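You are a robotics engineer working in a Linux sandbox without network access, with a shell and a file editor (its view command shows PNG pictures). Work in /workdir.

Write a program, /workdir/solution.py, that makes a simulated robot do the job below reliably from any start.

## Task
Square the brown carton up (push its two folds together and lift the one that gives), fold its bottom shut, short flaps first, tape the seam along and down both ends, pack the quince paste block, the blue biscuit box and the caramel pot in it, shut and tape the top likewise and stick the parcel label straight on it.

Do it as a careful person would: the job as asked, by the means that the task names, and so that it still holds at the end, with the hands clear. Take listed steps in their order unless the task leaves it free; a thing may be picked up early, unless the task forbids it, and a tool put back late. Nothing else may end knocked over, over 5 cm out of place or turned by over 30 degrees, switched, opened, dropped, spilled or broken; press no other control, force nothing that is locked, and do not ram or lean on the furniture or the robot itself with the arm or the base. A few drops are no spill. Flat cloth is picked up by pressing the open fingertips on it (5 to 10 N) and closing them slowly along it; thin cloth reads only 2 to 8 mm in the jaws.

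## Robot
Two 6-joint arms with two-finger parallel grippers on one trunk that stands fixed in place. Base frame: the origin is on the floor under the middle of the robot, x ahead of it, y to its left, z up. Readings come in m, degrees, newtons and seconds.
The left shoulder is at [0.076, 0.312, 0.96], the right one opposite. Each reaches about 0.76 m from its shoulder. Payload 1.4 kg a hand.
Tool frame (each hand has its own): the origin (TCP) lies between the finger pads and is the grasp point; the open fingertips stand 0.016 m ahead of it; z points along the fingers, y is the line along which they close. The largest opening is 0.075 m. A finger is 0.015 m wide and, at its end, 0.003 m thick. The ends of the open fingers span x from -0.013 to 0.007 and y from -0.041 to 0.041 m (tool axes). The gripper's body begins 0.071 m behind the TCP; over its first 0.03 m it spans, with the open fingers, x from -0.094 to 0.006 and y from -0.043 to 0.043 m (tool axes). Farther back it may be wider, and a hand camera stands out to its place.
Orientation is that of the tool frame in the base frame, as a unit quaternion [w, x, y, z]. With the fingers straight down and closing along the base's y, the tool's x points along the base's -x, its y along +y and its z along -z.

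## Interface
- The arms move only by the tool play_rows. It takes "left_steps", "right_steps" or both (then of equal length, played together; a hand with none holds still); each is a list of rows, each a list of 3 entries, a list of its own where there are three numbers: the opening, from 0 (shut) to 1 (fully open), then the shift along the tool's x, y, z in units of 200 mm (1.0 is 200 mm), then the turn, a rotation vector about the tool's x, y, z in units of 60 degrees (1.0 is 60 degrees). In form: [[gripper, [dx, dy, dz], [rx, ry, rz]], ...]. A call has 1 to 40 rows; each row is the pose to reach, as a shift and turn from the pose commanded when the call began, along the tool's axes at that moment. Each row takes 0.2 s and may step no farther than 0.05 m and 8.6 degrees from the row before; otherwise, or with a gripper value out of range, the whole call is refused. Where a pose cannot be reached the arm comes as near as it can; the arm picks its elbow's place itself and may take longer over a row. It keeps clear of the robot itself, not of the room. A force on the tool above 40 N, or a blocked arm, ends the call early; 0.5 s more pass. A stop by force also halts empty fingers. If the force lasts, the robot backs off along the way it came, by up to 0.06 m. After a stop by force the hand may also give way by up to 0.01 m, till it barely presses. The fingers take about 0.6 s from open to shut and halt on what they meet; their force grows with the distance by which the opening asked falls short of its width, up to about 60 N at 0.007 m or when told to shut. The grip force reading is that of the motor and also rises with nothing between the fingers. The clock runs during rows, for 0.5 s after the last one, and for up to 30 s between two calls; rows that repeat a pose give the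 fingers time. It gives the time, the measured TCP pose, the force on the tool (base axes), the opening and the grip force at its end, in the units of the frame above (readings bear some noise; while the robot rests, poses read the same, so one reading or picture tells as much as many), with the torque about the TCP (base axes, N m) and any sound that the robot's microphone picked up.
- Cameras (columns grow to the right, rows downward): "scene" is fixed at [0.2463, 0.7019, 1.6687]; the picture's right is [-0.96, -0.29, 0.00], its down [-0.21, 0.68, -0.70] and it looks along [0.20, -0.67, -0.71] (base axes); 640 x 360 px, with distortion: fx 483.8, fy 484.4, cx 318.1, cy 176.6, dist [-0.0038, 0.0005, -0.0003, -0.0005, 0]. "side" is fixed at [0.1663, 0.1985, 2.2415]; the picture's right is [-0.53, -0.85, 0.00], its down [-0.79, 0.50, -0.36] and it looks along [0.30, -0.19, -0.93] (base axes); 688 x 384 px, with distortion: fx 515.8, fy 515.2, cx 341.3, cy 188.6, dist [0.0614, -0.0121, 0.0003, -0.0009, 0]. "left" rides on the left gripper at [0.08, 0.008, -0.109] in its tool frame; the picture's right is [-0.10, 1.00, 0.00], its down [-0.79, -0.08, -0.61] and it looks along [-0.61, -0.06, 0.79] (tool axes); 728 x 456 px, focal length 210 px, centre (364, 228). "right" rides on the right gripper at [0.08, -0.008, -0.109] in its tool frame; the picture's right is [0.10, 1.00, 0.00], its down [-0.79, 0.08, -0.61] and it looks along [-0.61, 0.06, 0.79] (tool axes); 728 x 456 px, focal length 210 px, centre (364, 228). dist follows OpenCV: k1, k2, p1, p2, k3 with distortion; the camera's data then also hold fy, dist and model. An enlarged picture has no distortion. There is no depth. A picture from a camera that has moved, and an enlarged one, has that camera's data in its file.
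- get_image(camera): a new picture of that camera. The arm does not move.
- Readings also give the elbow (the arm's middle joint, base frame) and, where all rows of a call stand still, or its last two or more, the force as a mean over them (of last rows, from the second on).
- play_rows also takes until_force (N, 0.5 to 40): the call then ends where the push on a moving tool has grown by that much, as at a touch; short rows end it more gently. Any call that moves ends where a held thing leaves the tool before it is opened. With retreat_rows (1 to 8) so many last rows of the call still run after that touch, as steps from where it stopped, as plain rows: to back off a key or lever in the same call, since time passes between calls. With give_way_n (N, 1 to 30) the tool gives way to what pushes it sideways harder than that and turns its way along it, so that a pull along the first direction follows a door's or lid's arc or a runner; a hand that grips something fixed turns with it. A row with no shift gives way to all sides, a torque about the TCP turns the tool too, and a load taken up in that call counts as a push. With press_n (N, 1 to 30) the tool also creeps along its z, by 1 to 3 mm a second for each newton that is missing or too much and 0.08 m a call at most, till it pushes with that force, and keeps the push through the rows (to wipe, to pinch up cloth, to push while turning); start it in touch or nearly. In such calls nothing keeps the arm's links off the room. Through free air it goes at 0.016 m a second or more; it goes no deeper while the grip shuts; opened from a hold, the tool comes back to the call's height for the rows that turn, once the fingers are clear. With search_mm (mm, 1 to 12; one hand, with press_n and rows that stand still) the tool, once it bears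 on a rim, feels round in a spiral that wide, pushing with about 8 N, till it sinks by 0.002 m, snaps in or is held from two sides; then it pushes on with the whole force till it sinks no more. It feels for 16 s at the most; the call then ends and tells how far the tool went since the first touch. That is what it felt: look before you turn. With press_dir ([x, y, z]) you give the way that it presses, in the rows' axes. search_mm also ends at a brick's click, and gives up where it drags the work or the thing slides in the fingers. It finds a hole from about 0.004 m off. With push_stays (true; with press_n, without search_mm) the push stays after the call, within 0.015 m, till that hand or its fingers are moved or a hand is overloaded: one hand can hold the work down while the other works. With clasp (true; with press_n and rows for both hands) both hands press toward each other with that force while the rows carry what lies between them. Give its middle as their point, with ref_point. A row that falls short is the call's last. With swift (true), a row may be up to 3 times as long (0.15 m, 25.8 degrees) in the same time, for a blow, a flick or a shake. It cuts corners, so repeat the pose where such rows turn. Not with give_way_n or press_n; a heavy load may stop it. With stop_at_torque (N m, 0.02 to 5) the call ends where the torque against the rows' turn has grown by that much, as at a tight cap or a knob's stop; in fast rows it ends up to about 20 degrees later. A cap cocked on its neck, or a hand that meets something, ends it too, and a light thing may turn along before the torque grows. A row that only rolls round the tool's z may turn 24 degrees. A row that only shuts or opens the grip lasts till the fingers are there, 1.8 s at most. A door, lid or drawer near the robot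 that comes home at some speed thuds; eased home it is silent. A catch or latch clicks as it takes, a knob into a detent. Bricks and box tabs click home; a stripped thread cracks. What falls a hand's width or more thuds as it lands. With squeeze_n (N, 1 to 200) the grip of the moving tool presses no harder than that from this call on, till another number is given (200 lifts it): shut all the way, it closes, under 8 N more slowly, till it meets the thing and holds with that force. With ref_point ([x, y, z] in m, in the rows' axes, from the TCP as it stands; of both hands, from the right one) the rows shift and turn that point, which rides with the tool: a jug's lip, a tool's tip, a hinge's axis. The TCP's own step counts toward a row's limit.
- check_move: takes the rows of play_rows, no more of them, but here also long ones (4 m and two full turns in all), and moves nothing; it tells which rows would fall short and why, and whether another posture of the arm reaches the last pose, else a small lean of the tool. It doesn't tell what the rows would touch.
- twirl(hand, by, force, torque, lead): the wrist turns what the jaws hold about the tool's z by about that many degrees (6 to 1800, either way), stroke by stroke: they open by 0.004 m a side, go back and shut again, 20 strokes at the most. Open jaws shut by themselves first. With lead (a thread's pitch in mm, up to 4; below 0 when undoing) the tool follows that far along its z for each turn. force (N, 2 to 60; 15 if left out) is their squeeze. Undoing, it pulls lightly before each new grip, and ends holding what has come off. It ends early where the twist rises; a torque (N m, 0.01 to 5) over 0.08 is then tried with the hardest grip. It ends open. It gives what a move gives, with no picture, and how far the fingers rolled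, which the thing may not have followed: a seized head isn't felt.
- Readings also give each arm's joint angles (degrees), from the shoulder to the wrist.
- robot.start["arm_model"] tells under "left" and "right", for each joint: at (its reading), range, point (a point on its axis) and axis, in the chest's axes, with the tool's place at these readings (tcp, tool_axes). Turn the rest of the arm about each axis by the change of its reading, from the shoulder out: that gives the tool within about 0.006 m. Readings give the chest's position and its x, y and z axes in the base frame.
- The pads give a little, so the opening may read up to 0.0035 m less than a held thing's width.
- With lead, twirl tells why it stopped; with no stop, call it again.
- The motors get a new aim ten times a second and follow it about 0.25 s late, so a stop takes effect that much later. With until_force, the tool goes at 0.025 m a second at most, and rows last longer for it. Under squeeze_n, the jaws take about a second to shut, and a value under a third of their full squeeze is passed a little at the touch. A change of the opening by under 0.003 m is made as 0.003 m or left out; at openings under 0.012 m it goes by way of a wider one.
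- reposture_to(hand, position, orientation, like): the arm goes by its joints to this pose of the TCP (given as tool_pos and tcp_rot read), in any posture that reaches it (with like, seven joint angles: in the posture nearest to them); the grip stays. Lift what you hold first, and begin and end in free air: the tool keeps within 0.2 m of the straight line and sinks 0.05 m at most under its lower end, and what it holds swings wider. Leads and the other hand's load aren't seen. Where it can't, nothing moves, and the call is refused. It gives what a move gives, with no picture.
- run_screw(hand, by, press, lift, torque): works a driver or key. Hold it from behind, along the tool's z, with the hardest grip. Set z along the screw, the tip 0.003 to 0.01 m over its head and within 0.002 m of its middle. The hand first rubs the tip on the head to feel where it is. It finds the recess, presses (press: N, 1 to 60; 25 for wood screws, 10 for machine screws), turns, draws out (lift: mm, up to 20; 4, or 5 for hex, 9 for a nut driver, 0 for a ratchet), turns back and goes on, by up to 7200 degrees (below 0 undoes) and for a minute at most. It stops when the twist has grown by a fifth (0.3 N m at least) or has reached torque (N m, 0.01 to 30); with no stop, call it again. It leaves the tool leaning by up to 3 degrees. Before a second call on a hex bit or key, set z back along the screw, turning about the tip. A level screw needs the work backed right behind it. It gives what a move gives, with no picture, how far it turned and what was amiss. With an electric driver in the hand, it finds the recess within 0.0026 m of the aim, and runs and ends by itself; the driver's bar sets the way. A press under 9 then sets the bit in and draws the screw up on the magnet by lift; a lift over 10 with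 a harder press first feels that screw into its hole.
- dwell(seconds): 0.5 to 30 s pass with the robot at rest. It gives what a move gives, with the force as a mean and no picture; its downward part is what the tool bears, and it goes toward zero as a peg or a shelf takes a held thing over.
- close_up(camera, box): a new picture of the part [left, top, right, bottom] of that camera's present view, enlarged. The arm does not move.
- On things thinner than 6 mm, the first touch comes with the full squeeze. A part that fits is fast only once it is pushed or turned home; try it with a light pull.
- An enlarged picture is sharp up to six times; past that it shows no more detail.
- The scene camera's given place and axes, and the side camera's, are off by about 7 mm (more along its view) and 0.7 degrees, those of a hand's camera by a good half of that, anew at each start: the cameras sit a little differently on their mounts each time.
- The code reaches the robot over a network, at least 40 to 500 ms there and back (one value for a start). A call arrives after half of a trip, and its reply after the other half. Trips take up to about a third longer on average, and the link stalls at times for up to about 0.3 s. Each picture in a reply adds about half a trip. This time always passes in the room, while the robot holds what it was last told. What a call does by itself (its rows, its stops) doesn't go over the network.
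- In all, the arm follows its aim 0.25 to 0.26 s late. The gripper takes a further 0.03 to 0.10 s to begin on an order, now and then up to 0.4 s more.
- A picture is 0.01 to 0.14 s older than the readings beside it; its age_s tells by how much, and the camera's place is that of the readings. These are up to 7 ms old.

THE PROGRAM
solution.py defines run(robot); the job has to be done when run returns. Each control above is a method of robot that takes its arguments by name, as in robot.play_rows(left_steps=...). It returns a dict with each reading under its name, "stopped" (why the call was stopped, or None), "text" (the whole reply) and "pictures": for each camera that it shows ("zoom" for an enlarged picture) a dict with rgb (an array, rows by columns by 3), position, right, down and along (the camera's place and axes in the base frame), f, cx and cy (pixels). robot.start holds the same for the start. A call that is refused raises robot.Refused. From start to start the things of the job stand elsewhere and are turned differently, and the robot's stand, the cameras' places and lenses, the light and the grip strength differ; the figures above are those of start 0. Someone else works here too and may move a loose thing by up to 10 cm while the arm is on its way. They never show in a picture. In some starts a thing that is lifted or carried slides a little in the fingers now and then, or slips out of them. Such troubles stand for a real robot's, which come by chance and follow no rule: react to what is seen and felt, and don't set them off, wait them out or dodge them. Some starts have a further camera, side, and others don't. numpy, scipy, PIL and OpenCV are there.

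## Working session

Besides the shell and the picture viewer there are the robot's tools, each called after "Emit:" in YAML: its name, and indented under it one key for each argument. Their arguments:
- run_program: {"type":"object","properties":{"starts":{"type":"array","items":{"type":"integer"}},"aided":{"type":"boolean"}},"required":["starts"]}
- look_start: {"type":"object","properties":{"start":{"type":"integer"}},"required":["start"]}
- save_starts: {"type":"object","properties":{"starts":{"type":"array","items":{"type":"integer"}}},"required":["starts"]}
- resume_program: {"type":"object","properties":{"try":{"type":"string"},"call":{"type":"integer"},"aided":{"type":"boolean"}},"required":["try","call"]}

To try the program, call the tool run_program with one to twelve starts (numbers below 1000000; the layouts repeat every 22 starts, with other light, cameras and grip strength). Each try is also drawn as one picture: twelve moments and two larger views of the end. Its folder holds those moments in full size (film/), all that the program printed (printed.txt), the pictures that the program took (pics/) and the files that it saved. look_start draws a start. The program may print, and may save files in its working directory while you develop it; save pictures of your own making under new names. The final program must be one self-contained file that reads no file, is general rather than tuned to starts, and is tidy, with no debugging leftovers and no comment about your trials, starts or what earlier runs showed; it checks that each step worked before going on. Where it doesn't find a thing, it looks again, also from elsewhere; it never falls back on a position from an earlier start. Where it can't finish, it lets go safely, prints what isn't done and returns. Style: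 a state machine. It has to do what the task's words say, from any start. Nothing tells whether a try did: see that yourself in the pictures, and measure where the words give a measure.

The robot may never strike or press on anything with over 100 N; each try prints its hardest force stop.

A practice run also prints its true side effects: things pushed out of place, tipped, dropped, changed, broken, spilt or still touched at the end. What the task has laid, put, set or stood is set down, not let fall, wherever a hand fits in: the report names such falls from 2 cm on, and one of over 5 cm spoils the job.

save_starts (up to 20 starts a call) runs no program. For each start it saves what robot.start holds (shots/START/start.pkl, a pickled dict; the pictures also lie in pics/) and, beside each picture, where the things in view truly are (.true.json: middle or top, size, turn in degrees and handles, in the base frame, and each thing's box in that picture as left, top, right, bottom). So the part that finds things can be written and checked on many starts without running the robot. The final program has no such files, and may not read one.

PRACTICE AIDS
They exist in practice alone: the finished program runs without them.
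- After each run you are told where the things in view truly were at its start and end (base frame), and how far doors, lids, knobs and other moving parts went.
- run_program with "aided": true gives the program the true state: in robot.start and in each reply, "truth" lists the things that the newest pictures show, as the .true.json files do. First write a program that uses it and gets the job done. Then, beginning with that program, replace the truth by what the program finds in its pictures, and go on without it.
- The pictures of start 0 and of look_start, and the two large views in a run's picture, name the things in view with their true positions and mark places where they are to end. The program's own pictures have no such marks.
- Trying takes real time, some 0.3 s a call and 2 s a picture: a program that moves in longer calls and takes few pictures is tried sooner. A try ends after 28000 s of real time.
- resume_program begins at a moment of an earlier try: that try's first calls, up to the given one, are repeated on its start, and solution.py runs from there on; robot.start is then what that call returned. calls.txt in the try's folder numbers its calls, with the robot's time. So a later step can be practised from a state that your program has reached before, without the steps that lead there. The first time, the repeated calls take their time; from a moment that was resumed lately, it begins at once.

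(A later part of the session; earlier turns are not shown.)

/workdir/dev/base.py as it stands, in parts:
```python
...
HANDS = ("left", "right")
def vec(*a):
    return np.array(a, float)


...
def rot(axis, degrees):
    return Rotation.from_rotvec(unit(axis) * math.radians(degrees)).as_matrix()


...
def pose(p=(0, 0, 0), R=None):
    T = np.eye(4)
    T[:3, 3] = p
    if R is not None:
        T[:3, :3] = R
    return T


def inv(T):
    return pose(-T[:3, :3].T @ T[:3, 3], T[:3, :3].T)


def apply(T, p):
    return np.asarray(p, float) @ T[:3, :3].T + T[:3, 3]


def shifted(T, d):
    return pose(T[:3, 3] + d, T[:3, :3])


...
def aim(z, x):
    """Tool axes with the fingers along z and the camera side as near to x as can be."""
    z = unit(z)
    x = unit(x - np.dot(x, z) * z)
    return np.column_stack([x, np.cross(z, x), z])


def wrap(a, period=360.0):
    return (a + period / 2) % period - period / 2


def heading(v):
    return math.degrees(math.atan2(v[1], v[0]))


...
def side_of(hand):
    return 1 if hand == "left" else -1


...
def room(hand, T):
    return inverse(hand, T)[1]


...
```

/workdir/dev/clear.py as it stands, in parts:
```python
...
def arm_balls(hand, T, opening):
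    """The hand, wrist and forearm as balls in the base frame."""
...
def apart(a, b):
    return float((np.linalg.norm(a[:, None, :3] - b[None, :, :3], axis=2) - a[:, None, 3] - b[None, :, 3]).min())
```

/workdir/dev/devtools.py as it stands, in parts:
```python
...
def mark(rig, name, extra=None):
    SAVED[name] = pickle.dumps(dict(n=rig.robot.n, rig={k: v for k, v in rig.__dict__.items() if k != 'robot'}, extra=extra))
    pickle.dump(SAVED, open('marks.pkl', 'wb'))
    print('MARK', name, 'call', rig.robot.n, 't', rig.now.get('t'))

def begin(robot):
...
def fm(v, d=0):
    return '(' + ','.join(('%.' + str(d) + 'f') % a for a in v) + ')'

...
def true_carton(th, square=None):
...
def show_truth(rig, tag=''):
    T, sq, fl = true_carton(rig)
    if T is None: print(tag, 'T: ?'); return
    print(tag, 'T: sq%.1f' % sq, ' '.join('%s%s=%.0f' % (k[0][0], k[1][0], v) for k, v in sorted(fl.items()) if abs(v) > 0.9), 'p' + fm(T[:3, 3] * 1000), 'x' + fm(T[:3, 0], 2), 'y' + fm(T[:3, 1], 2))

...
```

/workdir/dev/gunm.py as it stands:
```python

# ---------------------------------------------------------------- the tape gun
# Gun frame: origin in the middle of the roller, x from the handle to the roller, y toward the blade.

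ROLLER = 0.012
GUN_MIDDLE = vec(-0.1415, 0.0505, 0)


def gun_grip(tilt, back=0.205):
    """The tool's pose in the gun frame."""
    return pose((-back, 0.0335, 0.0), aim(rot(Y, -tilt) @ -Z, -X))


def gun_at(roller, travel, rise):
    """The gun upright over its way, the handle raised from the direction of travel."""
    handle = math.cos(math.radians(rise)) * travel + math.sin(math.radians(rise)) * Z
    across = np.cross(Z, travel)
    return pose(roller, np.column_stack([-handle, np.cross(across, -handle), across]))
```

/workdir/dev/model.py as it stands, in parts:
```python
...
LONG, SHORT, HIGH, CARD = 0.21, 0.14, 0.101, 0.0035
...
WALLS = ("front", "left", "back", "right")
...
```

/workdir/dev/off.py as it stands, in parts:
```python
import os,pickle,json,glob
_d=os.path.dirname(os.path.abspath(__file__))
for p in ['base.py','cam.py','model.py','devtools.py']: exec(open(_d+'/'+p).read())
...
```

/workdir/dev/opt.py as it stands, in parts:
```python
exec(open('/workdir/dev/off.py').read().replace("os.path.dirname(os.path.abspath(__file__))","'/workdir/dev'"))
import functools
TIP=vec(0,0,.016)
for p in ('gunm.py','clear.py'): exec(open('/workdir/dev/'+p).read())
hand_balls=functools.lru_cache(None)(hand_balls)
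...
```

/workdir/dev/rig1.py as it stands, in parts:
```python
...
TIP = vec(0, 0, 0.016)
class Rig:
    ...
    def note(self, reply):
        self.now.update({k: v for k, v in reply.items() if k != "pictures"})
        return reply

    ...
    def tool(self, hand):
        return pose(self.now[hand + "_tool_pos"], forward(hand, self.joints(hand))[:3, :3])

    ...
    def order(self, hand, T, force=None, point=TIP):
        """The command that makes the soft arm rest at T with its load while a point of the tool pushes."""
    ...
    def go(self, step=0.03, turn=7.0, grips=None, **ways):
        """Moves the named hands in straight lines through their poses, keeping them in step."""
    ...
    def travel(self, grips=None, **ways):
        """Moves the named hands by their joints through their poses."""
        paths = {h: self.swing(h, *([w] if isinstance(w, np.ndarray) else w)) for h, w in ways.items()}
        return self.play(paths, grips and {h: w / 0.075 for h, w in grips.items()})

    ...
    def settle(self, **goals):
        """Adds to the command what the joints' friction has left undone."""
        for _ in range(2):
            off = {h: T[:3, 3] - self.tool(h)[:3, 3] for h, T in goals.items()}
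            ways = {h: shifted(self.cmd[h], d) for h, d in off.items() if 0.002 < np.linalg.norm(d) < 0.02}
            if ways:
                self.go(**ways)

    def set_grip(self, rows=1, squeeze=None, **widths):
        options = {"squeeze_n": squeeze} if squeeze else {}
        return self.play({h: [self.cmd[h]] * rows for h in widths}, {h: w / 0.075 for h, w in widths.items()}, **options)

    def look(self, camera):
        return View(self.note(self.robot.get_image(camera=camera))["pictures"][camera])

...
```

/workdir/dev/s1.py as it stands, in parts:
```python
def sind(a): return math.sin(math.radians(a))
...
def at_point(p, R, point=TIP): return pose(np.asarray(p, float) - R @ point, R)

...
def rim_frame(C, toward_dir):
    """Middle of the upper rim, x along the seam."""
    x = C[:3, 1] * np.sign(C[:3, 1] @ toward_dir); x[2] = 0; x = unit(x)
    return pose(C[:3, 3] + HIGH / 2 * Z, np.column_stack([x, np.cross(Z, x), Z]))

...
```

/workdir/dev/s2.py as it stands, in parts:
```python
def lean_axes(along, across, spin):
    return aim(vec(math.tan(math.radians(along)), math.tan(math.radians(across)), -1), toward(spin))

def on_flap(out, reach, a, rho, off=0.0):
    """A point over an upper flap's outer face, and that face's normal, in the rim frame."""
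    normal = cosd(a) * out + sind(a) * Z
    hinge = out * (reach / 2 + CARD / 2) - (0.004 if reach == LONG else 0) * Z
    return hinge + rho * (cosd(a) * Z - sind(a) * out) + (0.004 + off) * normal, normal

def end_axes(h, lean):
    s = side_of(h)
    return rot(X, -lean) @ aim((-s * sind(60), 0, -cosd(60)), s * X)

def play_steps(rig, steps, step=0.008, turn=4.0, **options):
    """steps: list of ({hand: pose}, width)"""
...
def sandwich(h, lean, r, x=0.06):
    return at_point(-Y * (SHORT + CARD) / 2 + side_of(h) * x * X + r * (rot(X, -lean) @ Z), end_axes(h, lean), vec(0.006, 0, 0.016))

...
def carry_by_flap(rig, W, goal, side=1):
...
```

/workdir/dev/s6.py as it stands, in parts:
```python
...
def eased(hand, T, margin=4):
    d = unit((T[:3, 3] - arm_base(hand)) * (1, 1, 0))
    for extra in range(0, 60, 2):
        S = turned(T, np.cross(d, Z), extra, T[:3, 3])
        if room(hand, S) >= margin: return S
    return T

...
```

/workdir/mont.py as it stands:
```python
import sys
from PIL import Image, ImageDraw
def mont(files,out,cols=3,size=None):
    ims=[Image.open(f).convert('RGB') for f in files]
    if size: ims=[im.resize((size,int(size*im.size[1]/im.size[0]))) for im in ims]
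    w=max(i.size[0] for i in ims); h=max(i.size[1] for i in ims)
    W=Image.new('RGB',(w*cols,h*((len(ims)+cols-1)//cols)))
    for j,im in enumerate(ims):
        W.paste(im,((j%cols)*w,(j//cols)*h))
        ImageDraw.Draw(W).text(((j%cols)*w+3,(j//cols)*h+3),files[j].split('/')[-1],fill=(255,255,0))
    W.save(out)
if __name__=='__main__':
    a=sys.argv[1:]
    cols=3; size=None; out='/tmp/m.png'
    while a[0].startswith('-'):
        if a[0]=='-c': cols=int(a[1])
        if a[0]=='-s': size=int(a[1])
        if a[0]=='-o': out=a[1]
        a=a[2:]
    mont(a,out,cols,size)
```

```bash
cd /workdir/dev
cat > s8.py <<'E'

def level(T, z):
    return pose((*T[:2, 3], z), rot(Z, heading(T[:3, 0])))

def press_long(rig, h, W, a0, holder=None):
    """Folds a long flap down with closed fingertips, following its measured angle."""
    s = side_of(h)
    def axes(a): return lean_axes(24 + 8 * s, -s * np.interp(a, (0, 90), (60, 51)), 172 - 22 * s)
    def at(F, a, off=0.0): return F @ at_point(on_flap(s * Y, SHORT, a, np.interp(a, (0, 30, 90), (0.056, 0.058, 0.052)), off)[0] + 0.0 * X, axes(a))
    A = at(W, a0, 0.015)
    rig.travel(grips={h: 0}, **{h: shifted(A, 0.07 * Z + 0.01 * s * W[:3, 1])})
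    rig.go(step=0.015, **{h: A}); rig.settle(**{h: A})
    if holder: held = rig.tool(holder); G = inv(held) @ W
    force, last = 5.0, None
    for _ in range(16):
        F = level(rig.tool(holder) @ G, W[2, 3]) if holder else W
        p = apply(inv(F) @ rig.tool(h), TIP) - s * (SHORT + CARD) / 2 * Y
        rho = math.hypot(p[1], p[2]); a = math.degrees(math.atan2(-s * p[1], p[2]) + 0.004 / rho)
        rig.look('side'); print('  a%.0f rho%.0f F%.1f' % (a, 1000 * rho, force), fm(1000 * (F[:3, 3] - W[:3, 3])), '%.1f' % wrap(heading(F[:3, 0]) - heading(W[:3, 0])), end=' '); show_truth(rig)
        if last is not None and a - last < 6:
            if a > 84: break
            force = min(force + 1.5, 15)
        last = a = max(a, a0)
        push = -force * F[:3, :3] @ on_flap(s * Y, SHORT, min(a + 8, 90), 0)[1]
        ways = {h: rig.order(h, at(F, min(a + 18, 95)), push)}
        if holder: ways[holder] = rig.order(holder, held, -0.9 * push * (1, 1, 0) - 2 * Z, apply(inv(held), apply(rig.tool(h), TIP)))
        rig.go(step=0.012, **ways)
    return [at(F, 75), at(F, 45), shifted(at(F, 45), 0.07 * Z)], F
E
cat > e31.py <<'E'
#parts base.py cam.py model.py gunm.py rig1.py s1.py s2.py s3.py s4.py s5.py s6.py s7.py s8.py
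def run(robot):
    rig,_=begin(robot)
    rig.go(right=rig.order('right',rig.tool('right'),-2*Z)); rig.look('side')
    C=true_carton(rig)[0]; W=level(rim_frame(C,X),0.843)
    offl,W=press_long(rig,'left',W,0,'right')
    rig.go(right=rig.tool('right')); rig.set_grip(right=0.02)
    rig.go(step=0.015, right=[W @ sandwich('right', 38, 0.045, 0.135), shifted(W @ sandwich('right', 38, 0.045, 0.14), 0.06 * Z)]); rig.look('side'); show_truth(rig,'right off')
    C=true_carton(rig)[0]; W=level(rim_frame(C,X),0.843)
    offr,_=press_long(rig,'right',W,20)
    rig.note(rig.robot.dwell(seconds=5)); rig.go(step=0.012,left=offl,right=offr); rig.look('side'); show_truth(rig,'free'); mark(rig,'long')
E
python mk.py e31.py 44 carried
```

```text
try 044_start13 call 285
```

Emit:
resume_program:
  try: "044_start13"
  call: 285
  aided: true

```text
start 13: the program ran to its end; ended at 584 s after 80 calls; force stops 1, the hardest at 42 N; side effects: gal carton back top is still touched; picture: runs/045_start13/film.png
truly, at the start (base frame, m): brown carton middle [0.475, -0.08, 0.742], turned -90.0 degrees; quince paste block middle [0.361, 0.182, 0.758], turned -178.0 degrees; brown carton inside top [0.43, -0.08, 0.813], turned -90.0 degrees; blue biscuit box middle [0.61, 0.275, 0.761], turned -114.0 degrees; caramel pot middle [0.45, 0.358, 0.764], turned 125.0 degrees; parcel label middle [0.665, 0.11, 0.815], turned -90.0 degrees; brown carton front bottom flap middle [0.389, -0.08, 0.742], turned to 0.0 degrees (shut 90.0, open 0.0); brown carton left bottom flap middle [0.393, -0.045, 0.748], turned to 0.0 degrees (shut 90.0, open 0.0); brown carton back bottom flap middle [0.389, -0.22, 0.751], turned to 0.0 degrees (shut 90.0, open 0.0); brown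 carton right bottom flap middle [0.393, -0.255, 0.744], turned to -0.0 degrees (shut 90.0, open 0.0); brown carton left wall middle [0.475, -0.045, 0.748], turned to 2.0 degrees (shut 90.0, open 0.0); brown carton back wall middle [0.475, -0.22, 0.751], turned to 178.0 degrees (shut 90.0, open 0.0); brown carton right wall middle [0.475, -0.255, 0.744], turned to 2.0 degrees (shut 90.0, open 0.0); brown carton left top flap middle [0.557, -0.045, 0.748], turned to 0.0 degrees (shut 90.0, open 0.0); brown carton front top flap middle [0.561, -0.08, 0.742], turned to 0.0 degrees (shut 90.0, open 0.0); brown carton back top flap middle [0.561, -0.22, 0.751], turned to 0.0 degrees (shut 90.0, open 0.0)
truly, at the end (base frame, m): brown carton middle [0.447, -0.183, 0.789], turned -28.0 degrees; quince paste block middle [0.455, -0.217, 0.78], turned -27.0 degrees; brown carton inside top [0.407, -0.257, 0.782], turned -28.0 degrees; blue biscuit box middle [0.452, -0.261, 0.795], turned -28.0 degrees; caramel pot middle [0.372, -0.182, 0.785], turned -127.0 degrees; parcel label middle [0.665, 0.11, 0.815], turned -90.0 degrees; brown carton back top flap middle [0.387, -0.3, 0.923], turned to -75.3 degrees (shut 90.0, open 0.0); brown carton back wall middle [0.387, -0.296, 0.854], turned to 89.1 degrees (shut 90.0, open 0.0); brown carton front top flap middle [0.466, -0.153, 0.868], turned to 6.9 degrees (shut 90.0, open 0.0); brown carton left top flap middle [0.365, -0.179, 0.883], turned to 58.3 degrees (shut 90.0, open 0.0); brown carton left wall middle [0.323, -0.189, 0.826], turned to 90.9 degrees (shut 90.0, open 0.0); brown carton back bottom flap middle [0.389, -0.287, 0.793], turned to 90.0 degrees (shut 90.0, open 0.0); brown carton left bottom flap middle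 [0.343, -0.224, 0.783], turned to 89.7 degrees (shut 90.0, open 0.0); brown carton right top flap middle [0.495, -0.251, 0.87], turned to 74.1 degrees (shut 90.0, open 0.0); brown carton front bottom flap middle [0.421, -0.231, 0.76], turned to 90.0 degrees (shut 90.0, open 0.0); brown carton right bottom flap middle [0.469, -0.29, 0.777], turned to 89.7 degrees (shut 90.0, open 0.0)
truly, parts that move: brown carton front bottom flap turns from 90 (shut) to 0 (open) degrees: 0 at the start, 0 to 90.1 on the way, 90 at the end; brown carton left bottom flap turns from 90 (shut) to 0 (open) degrees: 0 at the start, 0 to 89.8 on the way, 89.7 at the end; brown carton back bottom flap turns from 90 (shut) to 0 (open) degrees: 0 at the start, 0 to 90.1 on the way, 90 at the end; brown carton right bottom flap turns from 90 (shut) to 0 (open) degrees: -0 at the start, -0 to 89.8 on the way, 89.7 at the end; brown carton left wall turns from 90 (shut) to 0 (open) degrees: 2 at the start, 2 to 92.5 on the way, 90.9 at the end; brown carton back wall turns from 90 (shut) to 0 (open) degrees: 178 at the start, 87.5 to 178 on the way, 89.1 at the end; brown carton right wall turns from 90 (shut) to 0 (open) degrees: 2 at the start, 2 to 92.5 on the way, 90.9 at the end; brown carton left top flap turns from 90 (shut) to 0 (open) degrees: 0 at the start, -35.3 to 108 on the way, 58.3 at the end
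,0.97) y(-0.83,0.55,-0.00)
  a31 rho38 F5.0 (0,0,0) 0.0  T: sq90.9 bb=90 bt=-50 fb=90 ft=8 lb=90 lt=61 rb=90 rt=76 p(449,-251,795) x(0.02,0.03,1.00) y(-0.82,0.57,-0.00)
  a43 rho36 F5.0 (0,0,0) 0.0  T: sq90.9 bb=90 bt=-48 fb=90 ft=8 lb=90 lt=61 rb=90 rt=76 p(454,-246,792) x(-0.00,0.00,1.00) y(-0.82,0.58,-0.00)
  a52 rho40 F5.0 (0,0,0) 0.0  T: sq90.9 bb=90 bt=-48 fb=90 ft=8 lb=90 lt=61 rb=90 rt=75 p(461,-242,792) x(-0.00,0.00,1.00) y(-0.81,0.59,-0.00)
  a57 rho44 F5.0 (0,0,0) 0.0  T: sq90.9 bb=90 bt=-50 fb=90 ft=8 lb=90 lt=61 rb=90 rt=75 p(466,-239,792) x(-0.00,0.00,1.00) y(-0.81,0.59,-0.00)
  a59 rho44 F6.5 (0,0,0) 0.0  T: sq90.9 bb=90 bt=-50 fb=90 ft=8 lb=90 lt=61 rb=90 rt=75 p(467,-239,792) x(-0.00,0.00,1.00) y(-0.81,0.59,-0.00)
  a62 rho43 F8.0 (0,0,0) 0.0  T: sq90.9 bb=90 bt=-51 fb=90 ft=8 lb=90 lt=61 rb=90 rt=75 p(468,-238,792) x(0.00,0.00,1.00) y(-0.81,0.59,-0.00)
  a64 rho42 F9.5 (0,0,0) 0.0  T: sq90.9 bb=90 bt=-51 fb=90 ft=7 lb=90 lt=61 rb=90 rt=75 p(468,-237,792) x(-0.00,-0.00,1.00) y(-0.81,0.59,0.00)
  a66 rho42 F11.0 (0,0,0) 0.0  T: sq90.9 bb=90 bt=-52 fb=90 ft=7 lb=90 lt=61 rb=90 rt=75 p(470,-236,792) x(0.00,-0.00,1.00) y(-0.81,0.59,0.00)
  a67 rho42 F12.5 (0,0,0) 0.0  T: sq90.9 bb=90 bt=-52 fb=90 ft=7 lb=90 lt=60 rb=90 rt=75 p(470,-236,792) x(0.00,-0.00,1.00) y(-0.81,0.59,0.00)
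   [call 350 play_rows] stopped in row 1 (right hand): the force on the tool passed its limit at 42 N (the readings are from after the stop); the commanded pose is now the measured one
  a61 rho46 F14.0 (0,0,0) 0.0  T: sq90.9 bb=90 bt=-51 fb=90 ft=7 lb=90 lt=60 rb=90 rt=75 p(471,-236,792) x(0.00,0.00,1.00) y(-0.81,0.58,0.00)
  a69 rho47 F15.0 (0,0,0) 0.0  T: sq90.9 bb=90 bt=-53 fb=90 ft=7 lb=90 lt=60 rb=90 rt=75 p(474,-230,792) x(0.00,0.00,1.00) y(-0.82,0.57,-0.00)
  a74 rho49 F15.0 (0,0,0) 0.0  T: sq90.9 bb=90 bt=-54 fb=90 ft=7 lb=90 lt=60 rb=90 rt=75 p(478,-226,792) x(0.00,-0.00,1.00) y(-0.82,0.57,0.00)
  a76 rho49 F15.0 (0,0,0) 0.0  T: sq90.9 bb=90 bt=-56 fb=90 ft=7 lb=90 lt=60 rb=90 rt=75 p(478,-225,792) x(-0.00,0.00,1.00) y(-0.82,0.57,-0.00)
  a78 rho49 F15.0 (0,0,0) 0.0  T: sq90.9 bb=90 bt=-57 fb=90 ft=7 lb=90 lt=59 rb=90 rt=75 p(479,-224,792) x(-0.00,0.00,1.00) y(-0.82,0.57,-0.00)
  a77 rho49 F15.0 (0,0,0) 0.0  T: sq90.9 bb=90 bt=-57 fb=90 ft=7 lb=90 lt=59 rb=90 rt=75 p(479,-224,792) x(-0.00,0.00,1.00) y(-0.83,0.56,-0.00)
free T: sq90.9 bb=90 bt=-75 fb=90 ft=7 lb=90 lt=58 rb=90 rt=74 p(418,-240,822) x(0.24,0.38,0.89) y(-0.88,0.47,0.03)
MARK long call 365 t 584.0
```

```bash
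cd /workdir && head -24 runs/045_start13/printed.txt | cut -c1-190; ls runs/045_start13/film; python mont.py -c 4 -s 480 runs/045_start13/film/*
```

```text
  a-15 rho59 F5.0 (-0,0,0) 0.0  T: sq92.5 bb=90 bt=40 fb=90 ft=-2 lb=90 lt=88 rb=90 rt=83 p(465,-187,793) x(0.00,0.00,1.00) y(-0.99,0.17,-0.00)
  a9 rho54 F5.0 (-3,3,0) 1.0  T: sq92.3 bb=90 bt=42 fb=90 ft=5 lb=90 lt=88 rt=83 p(465,-190,792) x(-0.00,-0.00,1.00) y(-0.98,0.19,-0.00)
  a13 rho54 F5.0 (-2,-2,0) 0.2  T: sq92.0 bb=90 bt=42 fb=90 ft=8 lb=90 lt=88 rt=84 p(464,-195,792) x(-0.00,0.00,1.00) y(-0.98,0.21,-0.00)
  a20 rho52 F6.5 (-3,-1,0) 0.5  T: sq91.7 bb=90 bt=42 fb=90 ft=13 lb=90 lt=88 rt=84 p(464,-195,792) x(-0.00,0.00,1.00) y(-0.98,0.21,-0.00)
  a26 rho50 F6.5 (-2,-2,0) 0.3  T: sq91.3 bb=90 bt=43 fb=90 ft=19 lb=90 lt=88 rt=85 p(463,-196,792) x(-0.00,-0.00,1.00) y(-0.98,0.21,-0.00)
  a31 rho35 F8.0 (-2,-2,0) 0.3  T: sq91.3 bb=90 bt=43 fb=90 ft=19 lb=90 lt=88 rt=85 p(463,-196,792) x(-0.00,0.00,1.00) y(-0.98,0.22,-0.00)
  a32 rho36 F9.5 (-2,-2,0) 0.1  T: sq91.3 bb=90 bt=43 fb=90 ft=19 lb=90 lt=88 rt=85 p(463,-197,792) x(0.00,0.00,1.00) y(-0.97,0.22,0.00)
  a34 rho35 F11.0 (-3,-2,0) 0.2  T: sq91.3 bb=90 bt=43 fb=90 ft=20 lb=90 lt=87 rt=85 p(463,-197,792) x(0.00,-0.00,1.00) y(-0.97,0.22,0.00)
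  a35 rho36 F12.5 (-2,-2,0) 0.2  T: sq91.3 bb=90 bt=43 fb=90 ft=20 lb=90 lt=87 rt=85 p(463,-197,792) x(0.00,-0.00,1.00) y(-0.97,0.23,0.00)
  a37 rho35 F14.0 (-3,-1,0) 0.3  T: sq91.3 bb=90 bt=43 fb=90 ft=20 lb=90 lt=87 rt=85 p(463,-197,792) x(0.00,-0.00,1.00) y(-0.97,0.23,0.00)
  a38 rho35 F15.0 (-3,-1,0) 0.3  T: sq91.3 bb=90 bt=43 fb=90 ft=20 lb=90 lt=87 rt=85 p(462,-197,792) x(-0.00,0.00,1.00) y(-0.97,0.23,-0.00)
  a37 rho35 F15.0 (-3,-1,0) 0.3  T: sq91.3 bb=90 bt=43 fb=90 ft=20 lb=90 lt=87 rt=85 p(462,-198,792) x(-0.00,0.00,1.00) y(-0.97,0.23,-0.00)
  a37 rho35 F15.0 (-3,-1,0) 0.3  T: sq91.3 bb=90 bt=43 fb=90 ft=20 lb=90 lt=87 rt=85 p(462,-198,792) x(-0.00,0.00,1.00) y(-0.97,0.23,-0.00)
  a38 rho35 F15.0 (-3,-1,0) 0.3  T: sq91.3 bb=90 bt=42 fb=90 ft=20 lb=90 lt=87 rt=85 p(462,-198,792) x(-0.00,0.00,1.00) y(-0.97,0.23,-0.00)
  a37 rho35 F15.0 (-3,-1,0) 0.2  T: sq91.3 bb=90 bt=42 fb=90 ft=20 lb=90 lt=87 rt=85 p(462,-198,792) x(-0.00,0.00,1.00) y(-0.97,0.23,-0.00)
  a38 rho35 F15.0 (-3,-1,0) 0.3  T: sq91.3 bb=90 bt=42 fb=90 ft=20 lb=90 lt=87 rt=85 p(462,-198,792) x(-0.00,0.00,1.00) y(-0.97,0.23,-0.00)
right off T: sq91.2 bt=13 fb=90 ft=8 lb=90 lt=82 rb=90 rt=79 p(359,-246,819) x(0.28,0.38,0.88) y(-0.80,0.59,0.00)
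  a5 rho58 F5.0 (0,0,0) 0.0  T: sq90.9 bb=90 bt=-64 fb=90 ft=8 lb=90 lt=61 rb=90 rt=76 p(428,-265,807) x(0.13,0.20,0.97) y(-0.83,0.55,-0.00)
  a31 rho38 F5.0 (0,0,0) 0.0  T: sq90.9 bb=90 bt=-50 fb=90 ft=8 lb=90 lt=61 rb=90 rt=76 p(449,-251,795) x(0.02,0.03,1.00) y(-0.82,0.57,-0.00)
  a43 rho36 F5.0 (0,0,0) 0.0  T: sq90.9 bb=90 bt=-48 fb=90 ft=8 lb=90 lt=61 rb=90 rt=76 p(454,-246,792) x(-0.00,0.00,1.00) y(-0.82,0.58,-0.00)
  a52 rho40 F5.0 (0,0,0) 0.0  T: sq90.9 bb=90 bt=-48 fb=90 ft=8 lb=90 lt=61 rb=90 rt=75 p(461,-242,792) x(-0.00,0.00,1.00) y(-0.81,0.59,-0.00)
  a57 rho44 F5.0 (0,0,0) 0.0  T: sq90.9 bb=90 bt=-50 fb=90 ft=8 lb=90 lt=61 rb=90 rt=75 p(466,-239,792) x(-0.00,0.00,1.00) y(-0.81,0.59,-0.00)
  a59 rho44 F6.5 (0,0,0) 0.0  T: sq90.9 bb=90 bt=-50 fb=90 ft=8 lb=90 lt=61 rb=90 rt=75 p(467,-239,792) x(-0.00,0.00,1.00) y(-0.81,0.59,-0.00)
  a62 rho43 F8.0 (0,0,0) 0.0  T: sq90.9 bb=90 bt=-51 fb=90 ft=8 lb=90 lt=61 rb=90 rt=75 p(468,-238,792) x(0.00,0.00,1.00) y(-0.81,0.59,-0.00)
00_471s.png
01_471s.png
02_497s.png
03_497s.png
04_524s.png
05_524s.png
06_551s.png
07_551s.png
08_580s.png
09_580s.png
10_584s.png
11_584s.png
```

View /tmp/m.png

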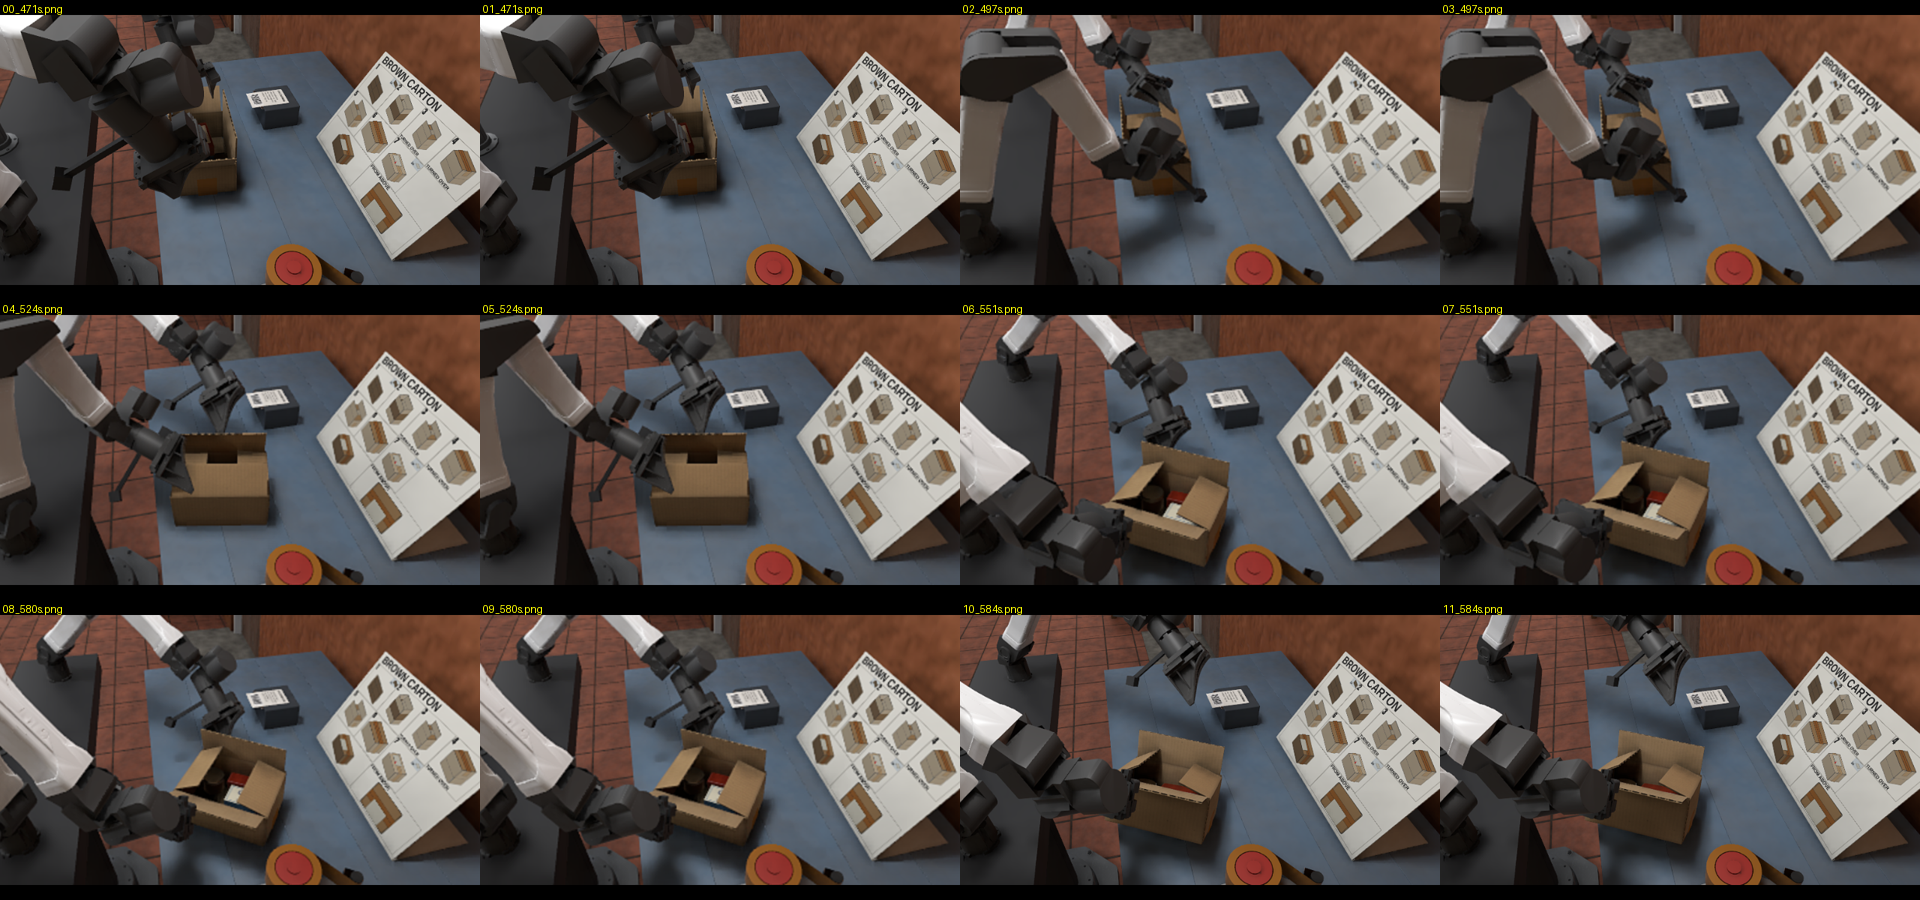

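```bash
cd /workdir/dev
cat > /tmp/a.py <<'E'
exec(open('/workdir/dev/off.py').read().replace("os.path.dirname(os.path.abspath(__file__))","'/workdir/dev'"))
for p in ('gunm.py','rig1.py','s1.py','s2.py','clear.py'): exec(open('/workdir/dev/'+p).read())
for (x,y,hd) in ((0.44,-0.133,0),(0.43,-0.10,5),(0.45,-0.165,-6),(0.42,-0.06,20)):
    W=pose((x,y,0.843),rot(Z,hd)); R=W@sandwich('right',46,0.018)
    print((x,y,hd),'pinch room %.0f'%room('right',R))
    for lean in (10,20,30):
        out=[]
        for along in (0,10,20,30):
            Ts=[W@at_point((0.02,yy,zz),lean_axes(along,-lean,90),vec(-0.011,0,0.016)) for yy,zz in ((0.095,0.04),(0.05,0.035),(0.02,0.0))]
            out.append('%s g%.0f'%(fm([room('left',T) for T in Ts]),1000*min(apart(arm_balls('left',T,0.0),arm_balls('right',R,0.003)) for T in Ts)))
        print('  lean',lean,*out)
E
python /tmp/a.py
```

```text
(0.44, -0.133, 0) pinch room 26
  lean 10 (-48,-112,-137) g51 (21,-37,-63) g32 (38,23,12) g12 (53,40,32) g-7
  lean 20 (17,-40,-59) g52 (36,23,16) g32 (51,41,35) g14 (64,54,48) g-5
  lean 30 (33,22,16) g55 (49,41,37) g33 (62,54,50) g11 (64,64,60) g-7
(0.43, -0.1, 5) pinch room 27
  lean 10 (14,-33,-58) g51 (30,23,14) g32 (43,38,33) g12 (56,50,46) g-7
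  lean 20 (29,24,19) g52 (43,39,38) g32 (55,52,50) g14 (67,63,59) g-5
  lean 30 (42,40,40) g55 (55,53,53) g33 (66,64,63) g11 (66,71,70) g-7
(0.45, -0.165, -6) pinch room 25
  lean 10 (-137,-199,-223) g42 (-51,-113,-137) g32 (22,-33,-60) g12 (42,25,14) g-7
  lean 20 (-76,-129,-147) g52 (14,-45,-64) g32 (38,22,14) g14 (53,41,34) g-5
  lean 30 (-10,-62,-76) g55 (32,17,10) g33 (49,38,34) g11 (59,52,47) g-7
(0.42, -0.06, 20) pinch room 24
  lean 10 (28,22,23) g51 (36,31,33) g32 (44,39,41) g12 (52,47,48) g-7
  lean 20 (41,38,41) g52 (50,47,50) g32 (58,55,58) g14 (65,61,64) g-5
  lean 30 (55,54,58) g55 (64,62,66) g33 (60,69,73) g11 (56,66,71) g-7
```

```bash
cd /workdir/dev && cat > s8.py <<'E'

def level(T, z):
    return pose((*T[:2, 3], z), rot(Z, heading(T[:3, 0])))

def press_long(rig, h, W, a0, holder=None, x=0.035):
    """Folds a long flap down with the fingers' sloping edge, following its measured angle."""
    s = side_of(h); corner = vec(-0.011, 0, 0.016); R = lean_axes(10, -s * 20, 90 * s)
    def at(F, a, off=0.0): return F @ at_point(on_flap(s * Y, SHORT, a, 0.05, off - 0.002 + 0.021 * sind(max(0, 23 - a)))[0] + x * X, R, corner)
    A = at(W, a0, 0.015)
    rig.travel(grips={h: 0}, **{h: eased(h, shifted(A, 0.05 * Z + 0.02 * s * W[:3, 1]))})
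    rig.go(step=0.015, **{h: A}); rig.settle(**{h: A})
    if holder: held = rig.tool(holder); G = inv(held) @ W
    force, last = 6.0, None
    for _ in range(18):
        F = level(rig.tool(holder) @ G, W[2, 3]) if holder else W
        p = apply(inv(F) @ rig.tool(h), corner) - s * (SHORT + CARD) / 2 * Y
        rho = math.hypot(p[1], p[2]); a = math.degrees(math.atan2(-s * p[1], p[2]) + 0.002 / rho); a += 0.3 * max(0, 23 - a)
        rig.look('side'); print('  a%.0f r%.0f F%.1f' % (a, 1000 * rho, force), fm(1000 * (F[:2, 3] - W[:2, 3])), '%.1f' % wrap(heading(F[:3, 0]) - heading(W[:3, 0])), fm(rig.force(h)), end=' ')
        T, sq, fl = true_carton(rig); print('sq%.1f' % sq, *['%.0f' % fl.get((w, 'top'), -99) for w in WALLS], fm(1000 * T[:3, 3]))
        if last is not None and a - last < 6:
            if a > 84: break
            assert force < 17
            force += 1.5
        last = a = max(a, a0)
        push = -force * F[:3, :3] @ on_flap(s * Y, SHORT, np.clip(a + 3, 15, 90), 0)[1]
        ways = {h: rig.order(h, at(F, min(a + 5, 92)), push, corner)}
        if holder: ways[holder] = rig.order(holder, held, -0.9 * push * (1, 1, 0) - 2 * Z, apply(inv(held), apply(rig.tool(h), corner)))
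        rig.go(step=0.012, **ways)
    return [at(F, 75), at(F, 45), eased(h, shifted(at(F, 45), 0.07 * Z))], F
E
cat > e31.py <<'E'
#parts base.py cam.py model.py gunm.py rig1.py s1.py s2.py s3.py s4.py s5.py s6.py s7.py s8.py
def run(robot):
    rig,_=begin(robot)
    G=pose((0.44,-0.133,0.843))@sandwich('right',48,0.018)
    rig.go(step=0.015,right=G); rig.settle(right=G)
    rig.go(right=rig.order('right',rig.tool('right'),-2*Z)); rig.look('side')
    C=true_carton(rig)[0]; W=level(rim_frame(C,X),0.843); mark(rig,'moved')
    offl,W=press_long(rig,'left',W,0,'right'); mark(rig,'left',(offl,W))
    rig.go(right=rig.tool('right')); rig.set_grip(right=0.02)
    rig.go(step=0.015, right=[W @ sandwich('right', 38, 0.045, 0.135), shifted(W @ sandwich('right', 38, 0.045, 0.14), 0.06 * Z)]); rig.look('side'); show_truth(rig,'right off')
    mark(rig,'off',(offl,W))
E
python mk.py e31.py 44 carried
```

```text
try 044_start13 call 285
```

Emit:
resume_program:
  try: "044_start13"
  call: 285
  aided: true

```text
start 13: the program ran to its end; ended at 555 s after 43 calls; force stops 0; side effects: gal carton is still touched; gal carton front top is still touched; picture: runs/046_start13/film.png
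truly, at the start (base frame, m): brown carton middle [0.475, -0.08, 0.742], turned -90.0 degrees; quince paste block middle [0.361, 0.182, 0.758], turned -178.0 degrees; brown carton inside top [0.43, -0.08, 0.813], turned -90.0 degrees; blue biscuit box middle [0.61, 0.275, 0.761], turned -114.0 degrees; caramel pot middle [0.45, 0.358, 0.764], turned 125.0 degrees; parcel label middle [0.665, 0.11, 0.815], turned -90.0 degrees; brown carton front bottom flap middle [0.389, -0.08, 0.742], turned to 0.0 degrees (shut 90.0, open 0.0); brown carton left bottom flap middle [0.393, -0.045, 0.748], turned to 0.0 degrees (shut 90.0, open 0.0); brown carton back bottom flap middle [0.389, -0.22, 0.751], turned to 0.0 degrees (shut 90.0, open 0.0); brown carton right bottom flap middle [0.393, -0.255, 0.744], turned to -0.0 degrees (shut 90.0, open 0.0); brown carton left wall middle [0.475, -0.045, 0.748], turned to 2.0 degrees (shut 90.0, open 0.0); brown carton back wall middle [0.475, -0.22, 0.751], turned to 178.0 degrees (shut 90.0, open 0.0); brown carton right wall middle [0.475, -0.255, 0.744], turned to 2.0 degrees (shut 90.0, open 0.0); brown carton left top flap middle [0.557, -0.045, 0.748], turned to 0.0 degrees (shut 90.0, open 0.0); brown carton front top flap middle [0.561, -0.08, 0.742], turned to 0.0 degrees (shut 90.0, open 0.0); brown carton back top flap middle [0.561, -0.22, 0.751], turned to 0.0 degrees (shut 90.0, open 0.0)
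truly, at the end (base frame, m): brown carton middle [0.454, -0.066, 0.792], turned -6.0 degrees; quince paste block middle [0.472, -0.143, 0.806], turned 1.0 degrees; brown carton inside top [0.446, -0.138, 0.748], turned -6.0 degrees; parcel label middle [0.665, 0.11, 0.815], turned -90.0 degrees; brown carton front top flap middle [0.452, -0.086, 0.873], turned to 32.7 degrees (shut 90.0, open 0.0); brown carton right top flap middle [0.515, -0.144, 0.841], turned to 87.0 degrees (shut 90.0, open 0.0); brown carton left top flap middle [0.374, -0.131, 0.841], turned to 86.2 degrees (shut 90.0, open 0.0); brown carton right wall middle [0.551, -0.149, 0.792], turned to 91.5 degrees (shut 90.0, open 0.0); brown carton back top flap middle [0.437, -0.194, 0.875], turned to 25.2 degrees (shut 90.0, open 0.0); brown carton left wall middle [0.338, -0.126, 0.792], turned to 91.5 degrees (shut 90.0, open 0.0); brown carton back bottom flap middle [0.439, -0.173, 0.742], turned to 90.0 degrees (shut 90.0, open 0.0); brown carton left bottom flap middle [0.374, -0.131, 0.745], turned to 89.7 degrees (shut 90.0, open 0.0); brown carton back wall middle [0.435, -0.209, 0.792], turned to 88.5 degrees (shut 90.0, open 0.0); label feeder middle [0.691, 0.11, 0.777], turned -90.0 degrees; red tape gun middle [0.521, -0.448, 0.769], turned 7.0 degrees; carton leaflet middle [0.879, -0.23, 0.873], turned -90.0 degrees
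truly, parts that move: brown carton front bottom flap turns from 90 (shut) to 0 (open) degrees: 0 at the start, 0 to 90 on the way, 90 at the end; brown carton left bottom flap turns from 90 (shut) to 0 (open) degrees: 0 at the start, 0 to 89.7 on the way, 89.7 at the end; brown carton back bottom flap turns from 90 (shut) to 0 (open) degrees: 0 at the start, 0 to 90 on the way, 90 at the end; brown carton right bottom flap turns from 90 (shut) to 0 (open) degrees: -0 at the start, -0 to -0 on the way, -0 at the end; brown carton left wall turns from 90 (shut) to 0 (open) degrees: 2 at the start, 2 to 92.5 on the way, 91.5 at the end; brown carton back wall turns from 90 (shut) to 0 (open) degrees: 178 at the start, 87.5 to 178 on the way, 88.5 at the end; brown carton right wall turns from 90 (shut) to 0 (open) degrees: 2 at the start, 2 to 92.5 on the way, 91.5 at the end; brown carton left top flap turns from 90 (shut) to 0 (open) degrees: 0 at the start, 0 to 88.8 on the way, 86.2 at the end
MARK moved call 289 t 516.0
  a-9 r56 F6.0 (-0,-0) 0.0 (-1,2,0) sq92.5 -2 88 45 84 (446,-130,792)
  a13 r56 F6.0 (-2,5) 1.6 (-7,11,1) sq92.3 6 88 46 84 (445,-130,792)
  a17 r57 F6.0 (-2,5) 1.6 (-8,12,0) sq92.0 10 88 46 84 (445,-131,792)
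  a23 r56 F7.5 (-3,5) 1.8 (-8,15,1) sq91.7 15 88 47 85 (445,-132,792)
  a23 r56 F7.5 (-3,5) 1.7 (-5,11,4) sq91.7 15 88 47 85 (445,-132,792)
  a25 r57 F9.0 (-2,5) 1.8 (-6,13,4) sq91.7 15 88 47 85 (445,-132,792)
  a25 r57 F10.5 (-2,5) 1.8 (4,6,8) sq91.7 16 88 47 85 (445,-132,792)
  a28 r58 F12.0 (-3,6) 2.0 (-0,10,5) sq91.7 16 88 47 85 (445,-133,792)
  a32 r55 F13.5 (-3,5) 2.0 (-3,13,6) sq91.7 17 88 47 85 (446,-135,792)
  a33 r55 F15.0 (-3,5) 2.0 (-5,17,7) sq91.7 18 88 47 85 (446,-135,792)
  a37 r51 F16.5 (-3,5) 1.8 (-6,18,8) sq91.6 18 88 47 86 (446,-137,792)
  a52 r38 F18.0 (-4,5) 1.8 (2,13,7) sq91.5 24 88 47 86 (446,-138,792)
  a70 r23 F18.0 (-3,4) 1.6 (2,10,12) sq91.5 28 88 47 87 (446,-138,792)
  a98 r13 F18.0 (-2,2) 0.6 (-1,12,16) sq91.5 32 88 46 87 (446,-138,792)
  a110 r7 F18.0 (-2,-2) 0.0 (1,4,22) sq91.5 32 88 46 87 (446,-138,792)
  a103 r8 F18.0 (-2,-2) 0.0 (-2,6,21) sq91.5 33 88 46 87 (446,-138,792)
MARK left call 324 t 545.1
right off T: sq91.5 bb=90 bt=25 ft=33 lb=90 lt=86 rt=87 p(446,-138,792) x(-0.00,-0.00,1.00) y(-0.99,0.11,-0.00)
MARK off call 328 t 554.8
```

```bash
cd /workdir/dev
cat >> s8.py <<'E'

def notch(h, a, r, lean, w, x=0.055):
    R = end_axes(h, lean); point = vec(0.006, -np.sign(R[1, 1]) * w / 2, 0.016)
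    return at_point(on_flap(-Y, SHORT, a, r, -0.002)[0] + side_of(h) * x * X, R, point), point

def fold_first(rig, W):
    def long(lean, w, r, force):
        return {h: rig.order(h, W @ sandwich(h, lean, r), -force * Z) for h in HANDS}, w
    def press(a, lean, w, force):
        return {h: rig.order(h, W @ notch(h, a, 0.05, lean, w)[0], -force * Z, notch(h, a, 0.05, lean, w)[1]) for h in HANDS}, w
    for part in ([long(28, 0.035, -0.006, 5), long(44, 0.016, 0, 5)], [long(50, 0.012, 0.015, 1), long(52, 0.012, 0.048, 0)], [press(56, 28, 0.022, 2), press(62, 5, 0.03, 4)],
                 [press(76, 0, 0.03, 5), press(92, -8, 0.03, 7)]):
        play_steps(rig, part); rig.look('side'); show_truth(rig)
    rig.note(rig.robot.dwell(seconds=3))
    play_steps(rig, [press(85, -4, 0.03, 0), press(55, 0, 0.04, 0), ({h: shifted(T, 0.06 * Z) for h, T in press(45, 0, 0.04, 0)[0].items()}, 0.04)], step=0.012); rig.look('side'); show_truth(rig, 'free')

def fold_rest(rig, W):
    corner = vec(-0.011, 0, 0.016)
    def at(h, a, off=0.0):
        s = side_of(h); lean = np.interp(a, (20, 90), (20, 45))
        return W @ at_point(on_flap(s * Y, SHORT, a, 0.05, off - 0.002 + 0.021 * sind(max(0, 23 - a)))[0], lean_axes(12, -s * lean, 90 * s), corner)
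    def push(h, a, force, side=0):
        return rig.order(h, at(h, a), -W[:3, :3] @ (force * on_flap(side_of(h) * Y, SHORT, np.clip(a, 15, 90), 0)[1] - side * Y), corner)
    A = {'left': at('left', 0, 0.015), 'right': at('right', 50, 0.015)}
    rig.travel(grips={h: 0 for h in HANDS}, **{h: eased(h, shifted(T, 0.05 * Z + 0.02 * side_of(h) * W[:3, 1])) for h, T in A.items()})
    rig.go(step=0.015, **A); rig.settle(**A)
    rig.go(step=0.008, right=[push('right', a, f) for a, f in ((52, 2), (65, 5), (80, 9), (90, 15))]); rig.look('side'); show_truth(rig, 'anchor')
    for part in (((0, 2), (10, 5), (25, 6)), ((40, 7), (55, 7)), ((70, 8), (90, 11))):
        rig.go(step=0.008, left=[push('left', a, f) for a, f in part], right=push('right', 90, 15, 3)); rig.look('side'); show_truth(rig); print('   tip', fm(1000 * apply(inv(W) @ rig.tool('left'), corner)))
    rig.note(rig.robot.dwell(seconds=5))
    rig.go(step=0.012, **{h: [at(h, 80), at(h, 50), eased(h, shifted(at(h, 45), 0.05 * Z + 0.02 * side_of(h) * W[:3, 1]))] for h in HANDS}); rig.look('side'); show_truth(rig, 'free')
E
cat > e32.py <<'E'
#parts base.py cam.py model.py gunm.py rig1.py s1.py s2.py s3.py s4.py s5.py s6.py s7.py s8.py
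def run(robot):
    rig,_=begin(robot)
    C=true_carton(rig)[0]; W=level(rim_frame(C,Y),0.843)
    fold_first(rig,W); mark(rig,'first')
    assert true_carton(rig)[2]['back','top']>45
    rig.travel(left=pose((0.33,0.25,1.03),aim(-Z+0.5*X,-X)))
    C=true_carton(rig)[0]; W=level(rim_frame(C,Y),0.843)
    carry_by_flap(rig,W,pose((0.44,-0.133,0.843))); mark(rig,'carried')
    C=true_carton(rig)[0]; W=level(rim_frame(C,X),0.843)
    fold_rest(rig,W); mark(rig,'long')
E
python mk.py e32.py 44 short
```

```text
try 044_start13 call 272
```

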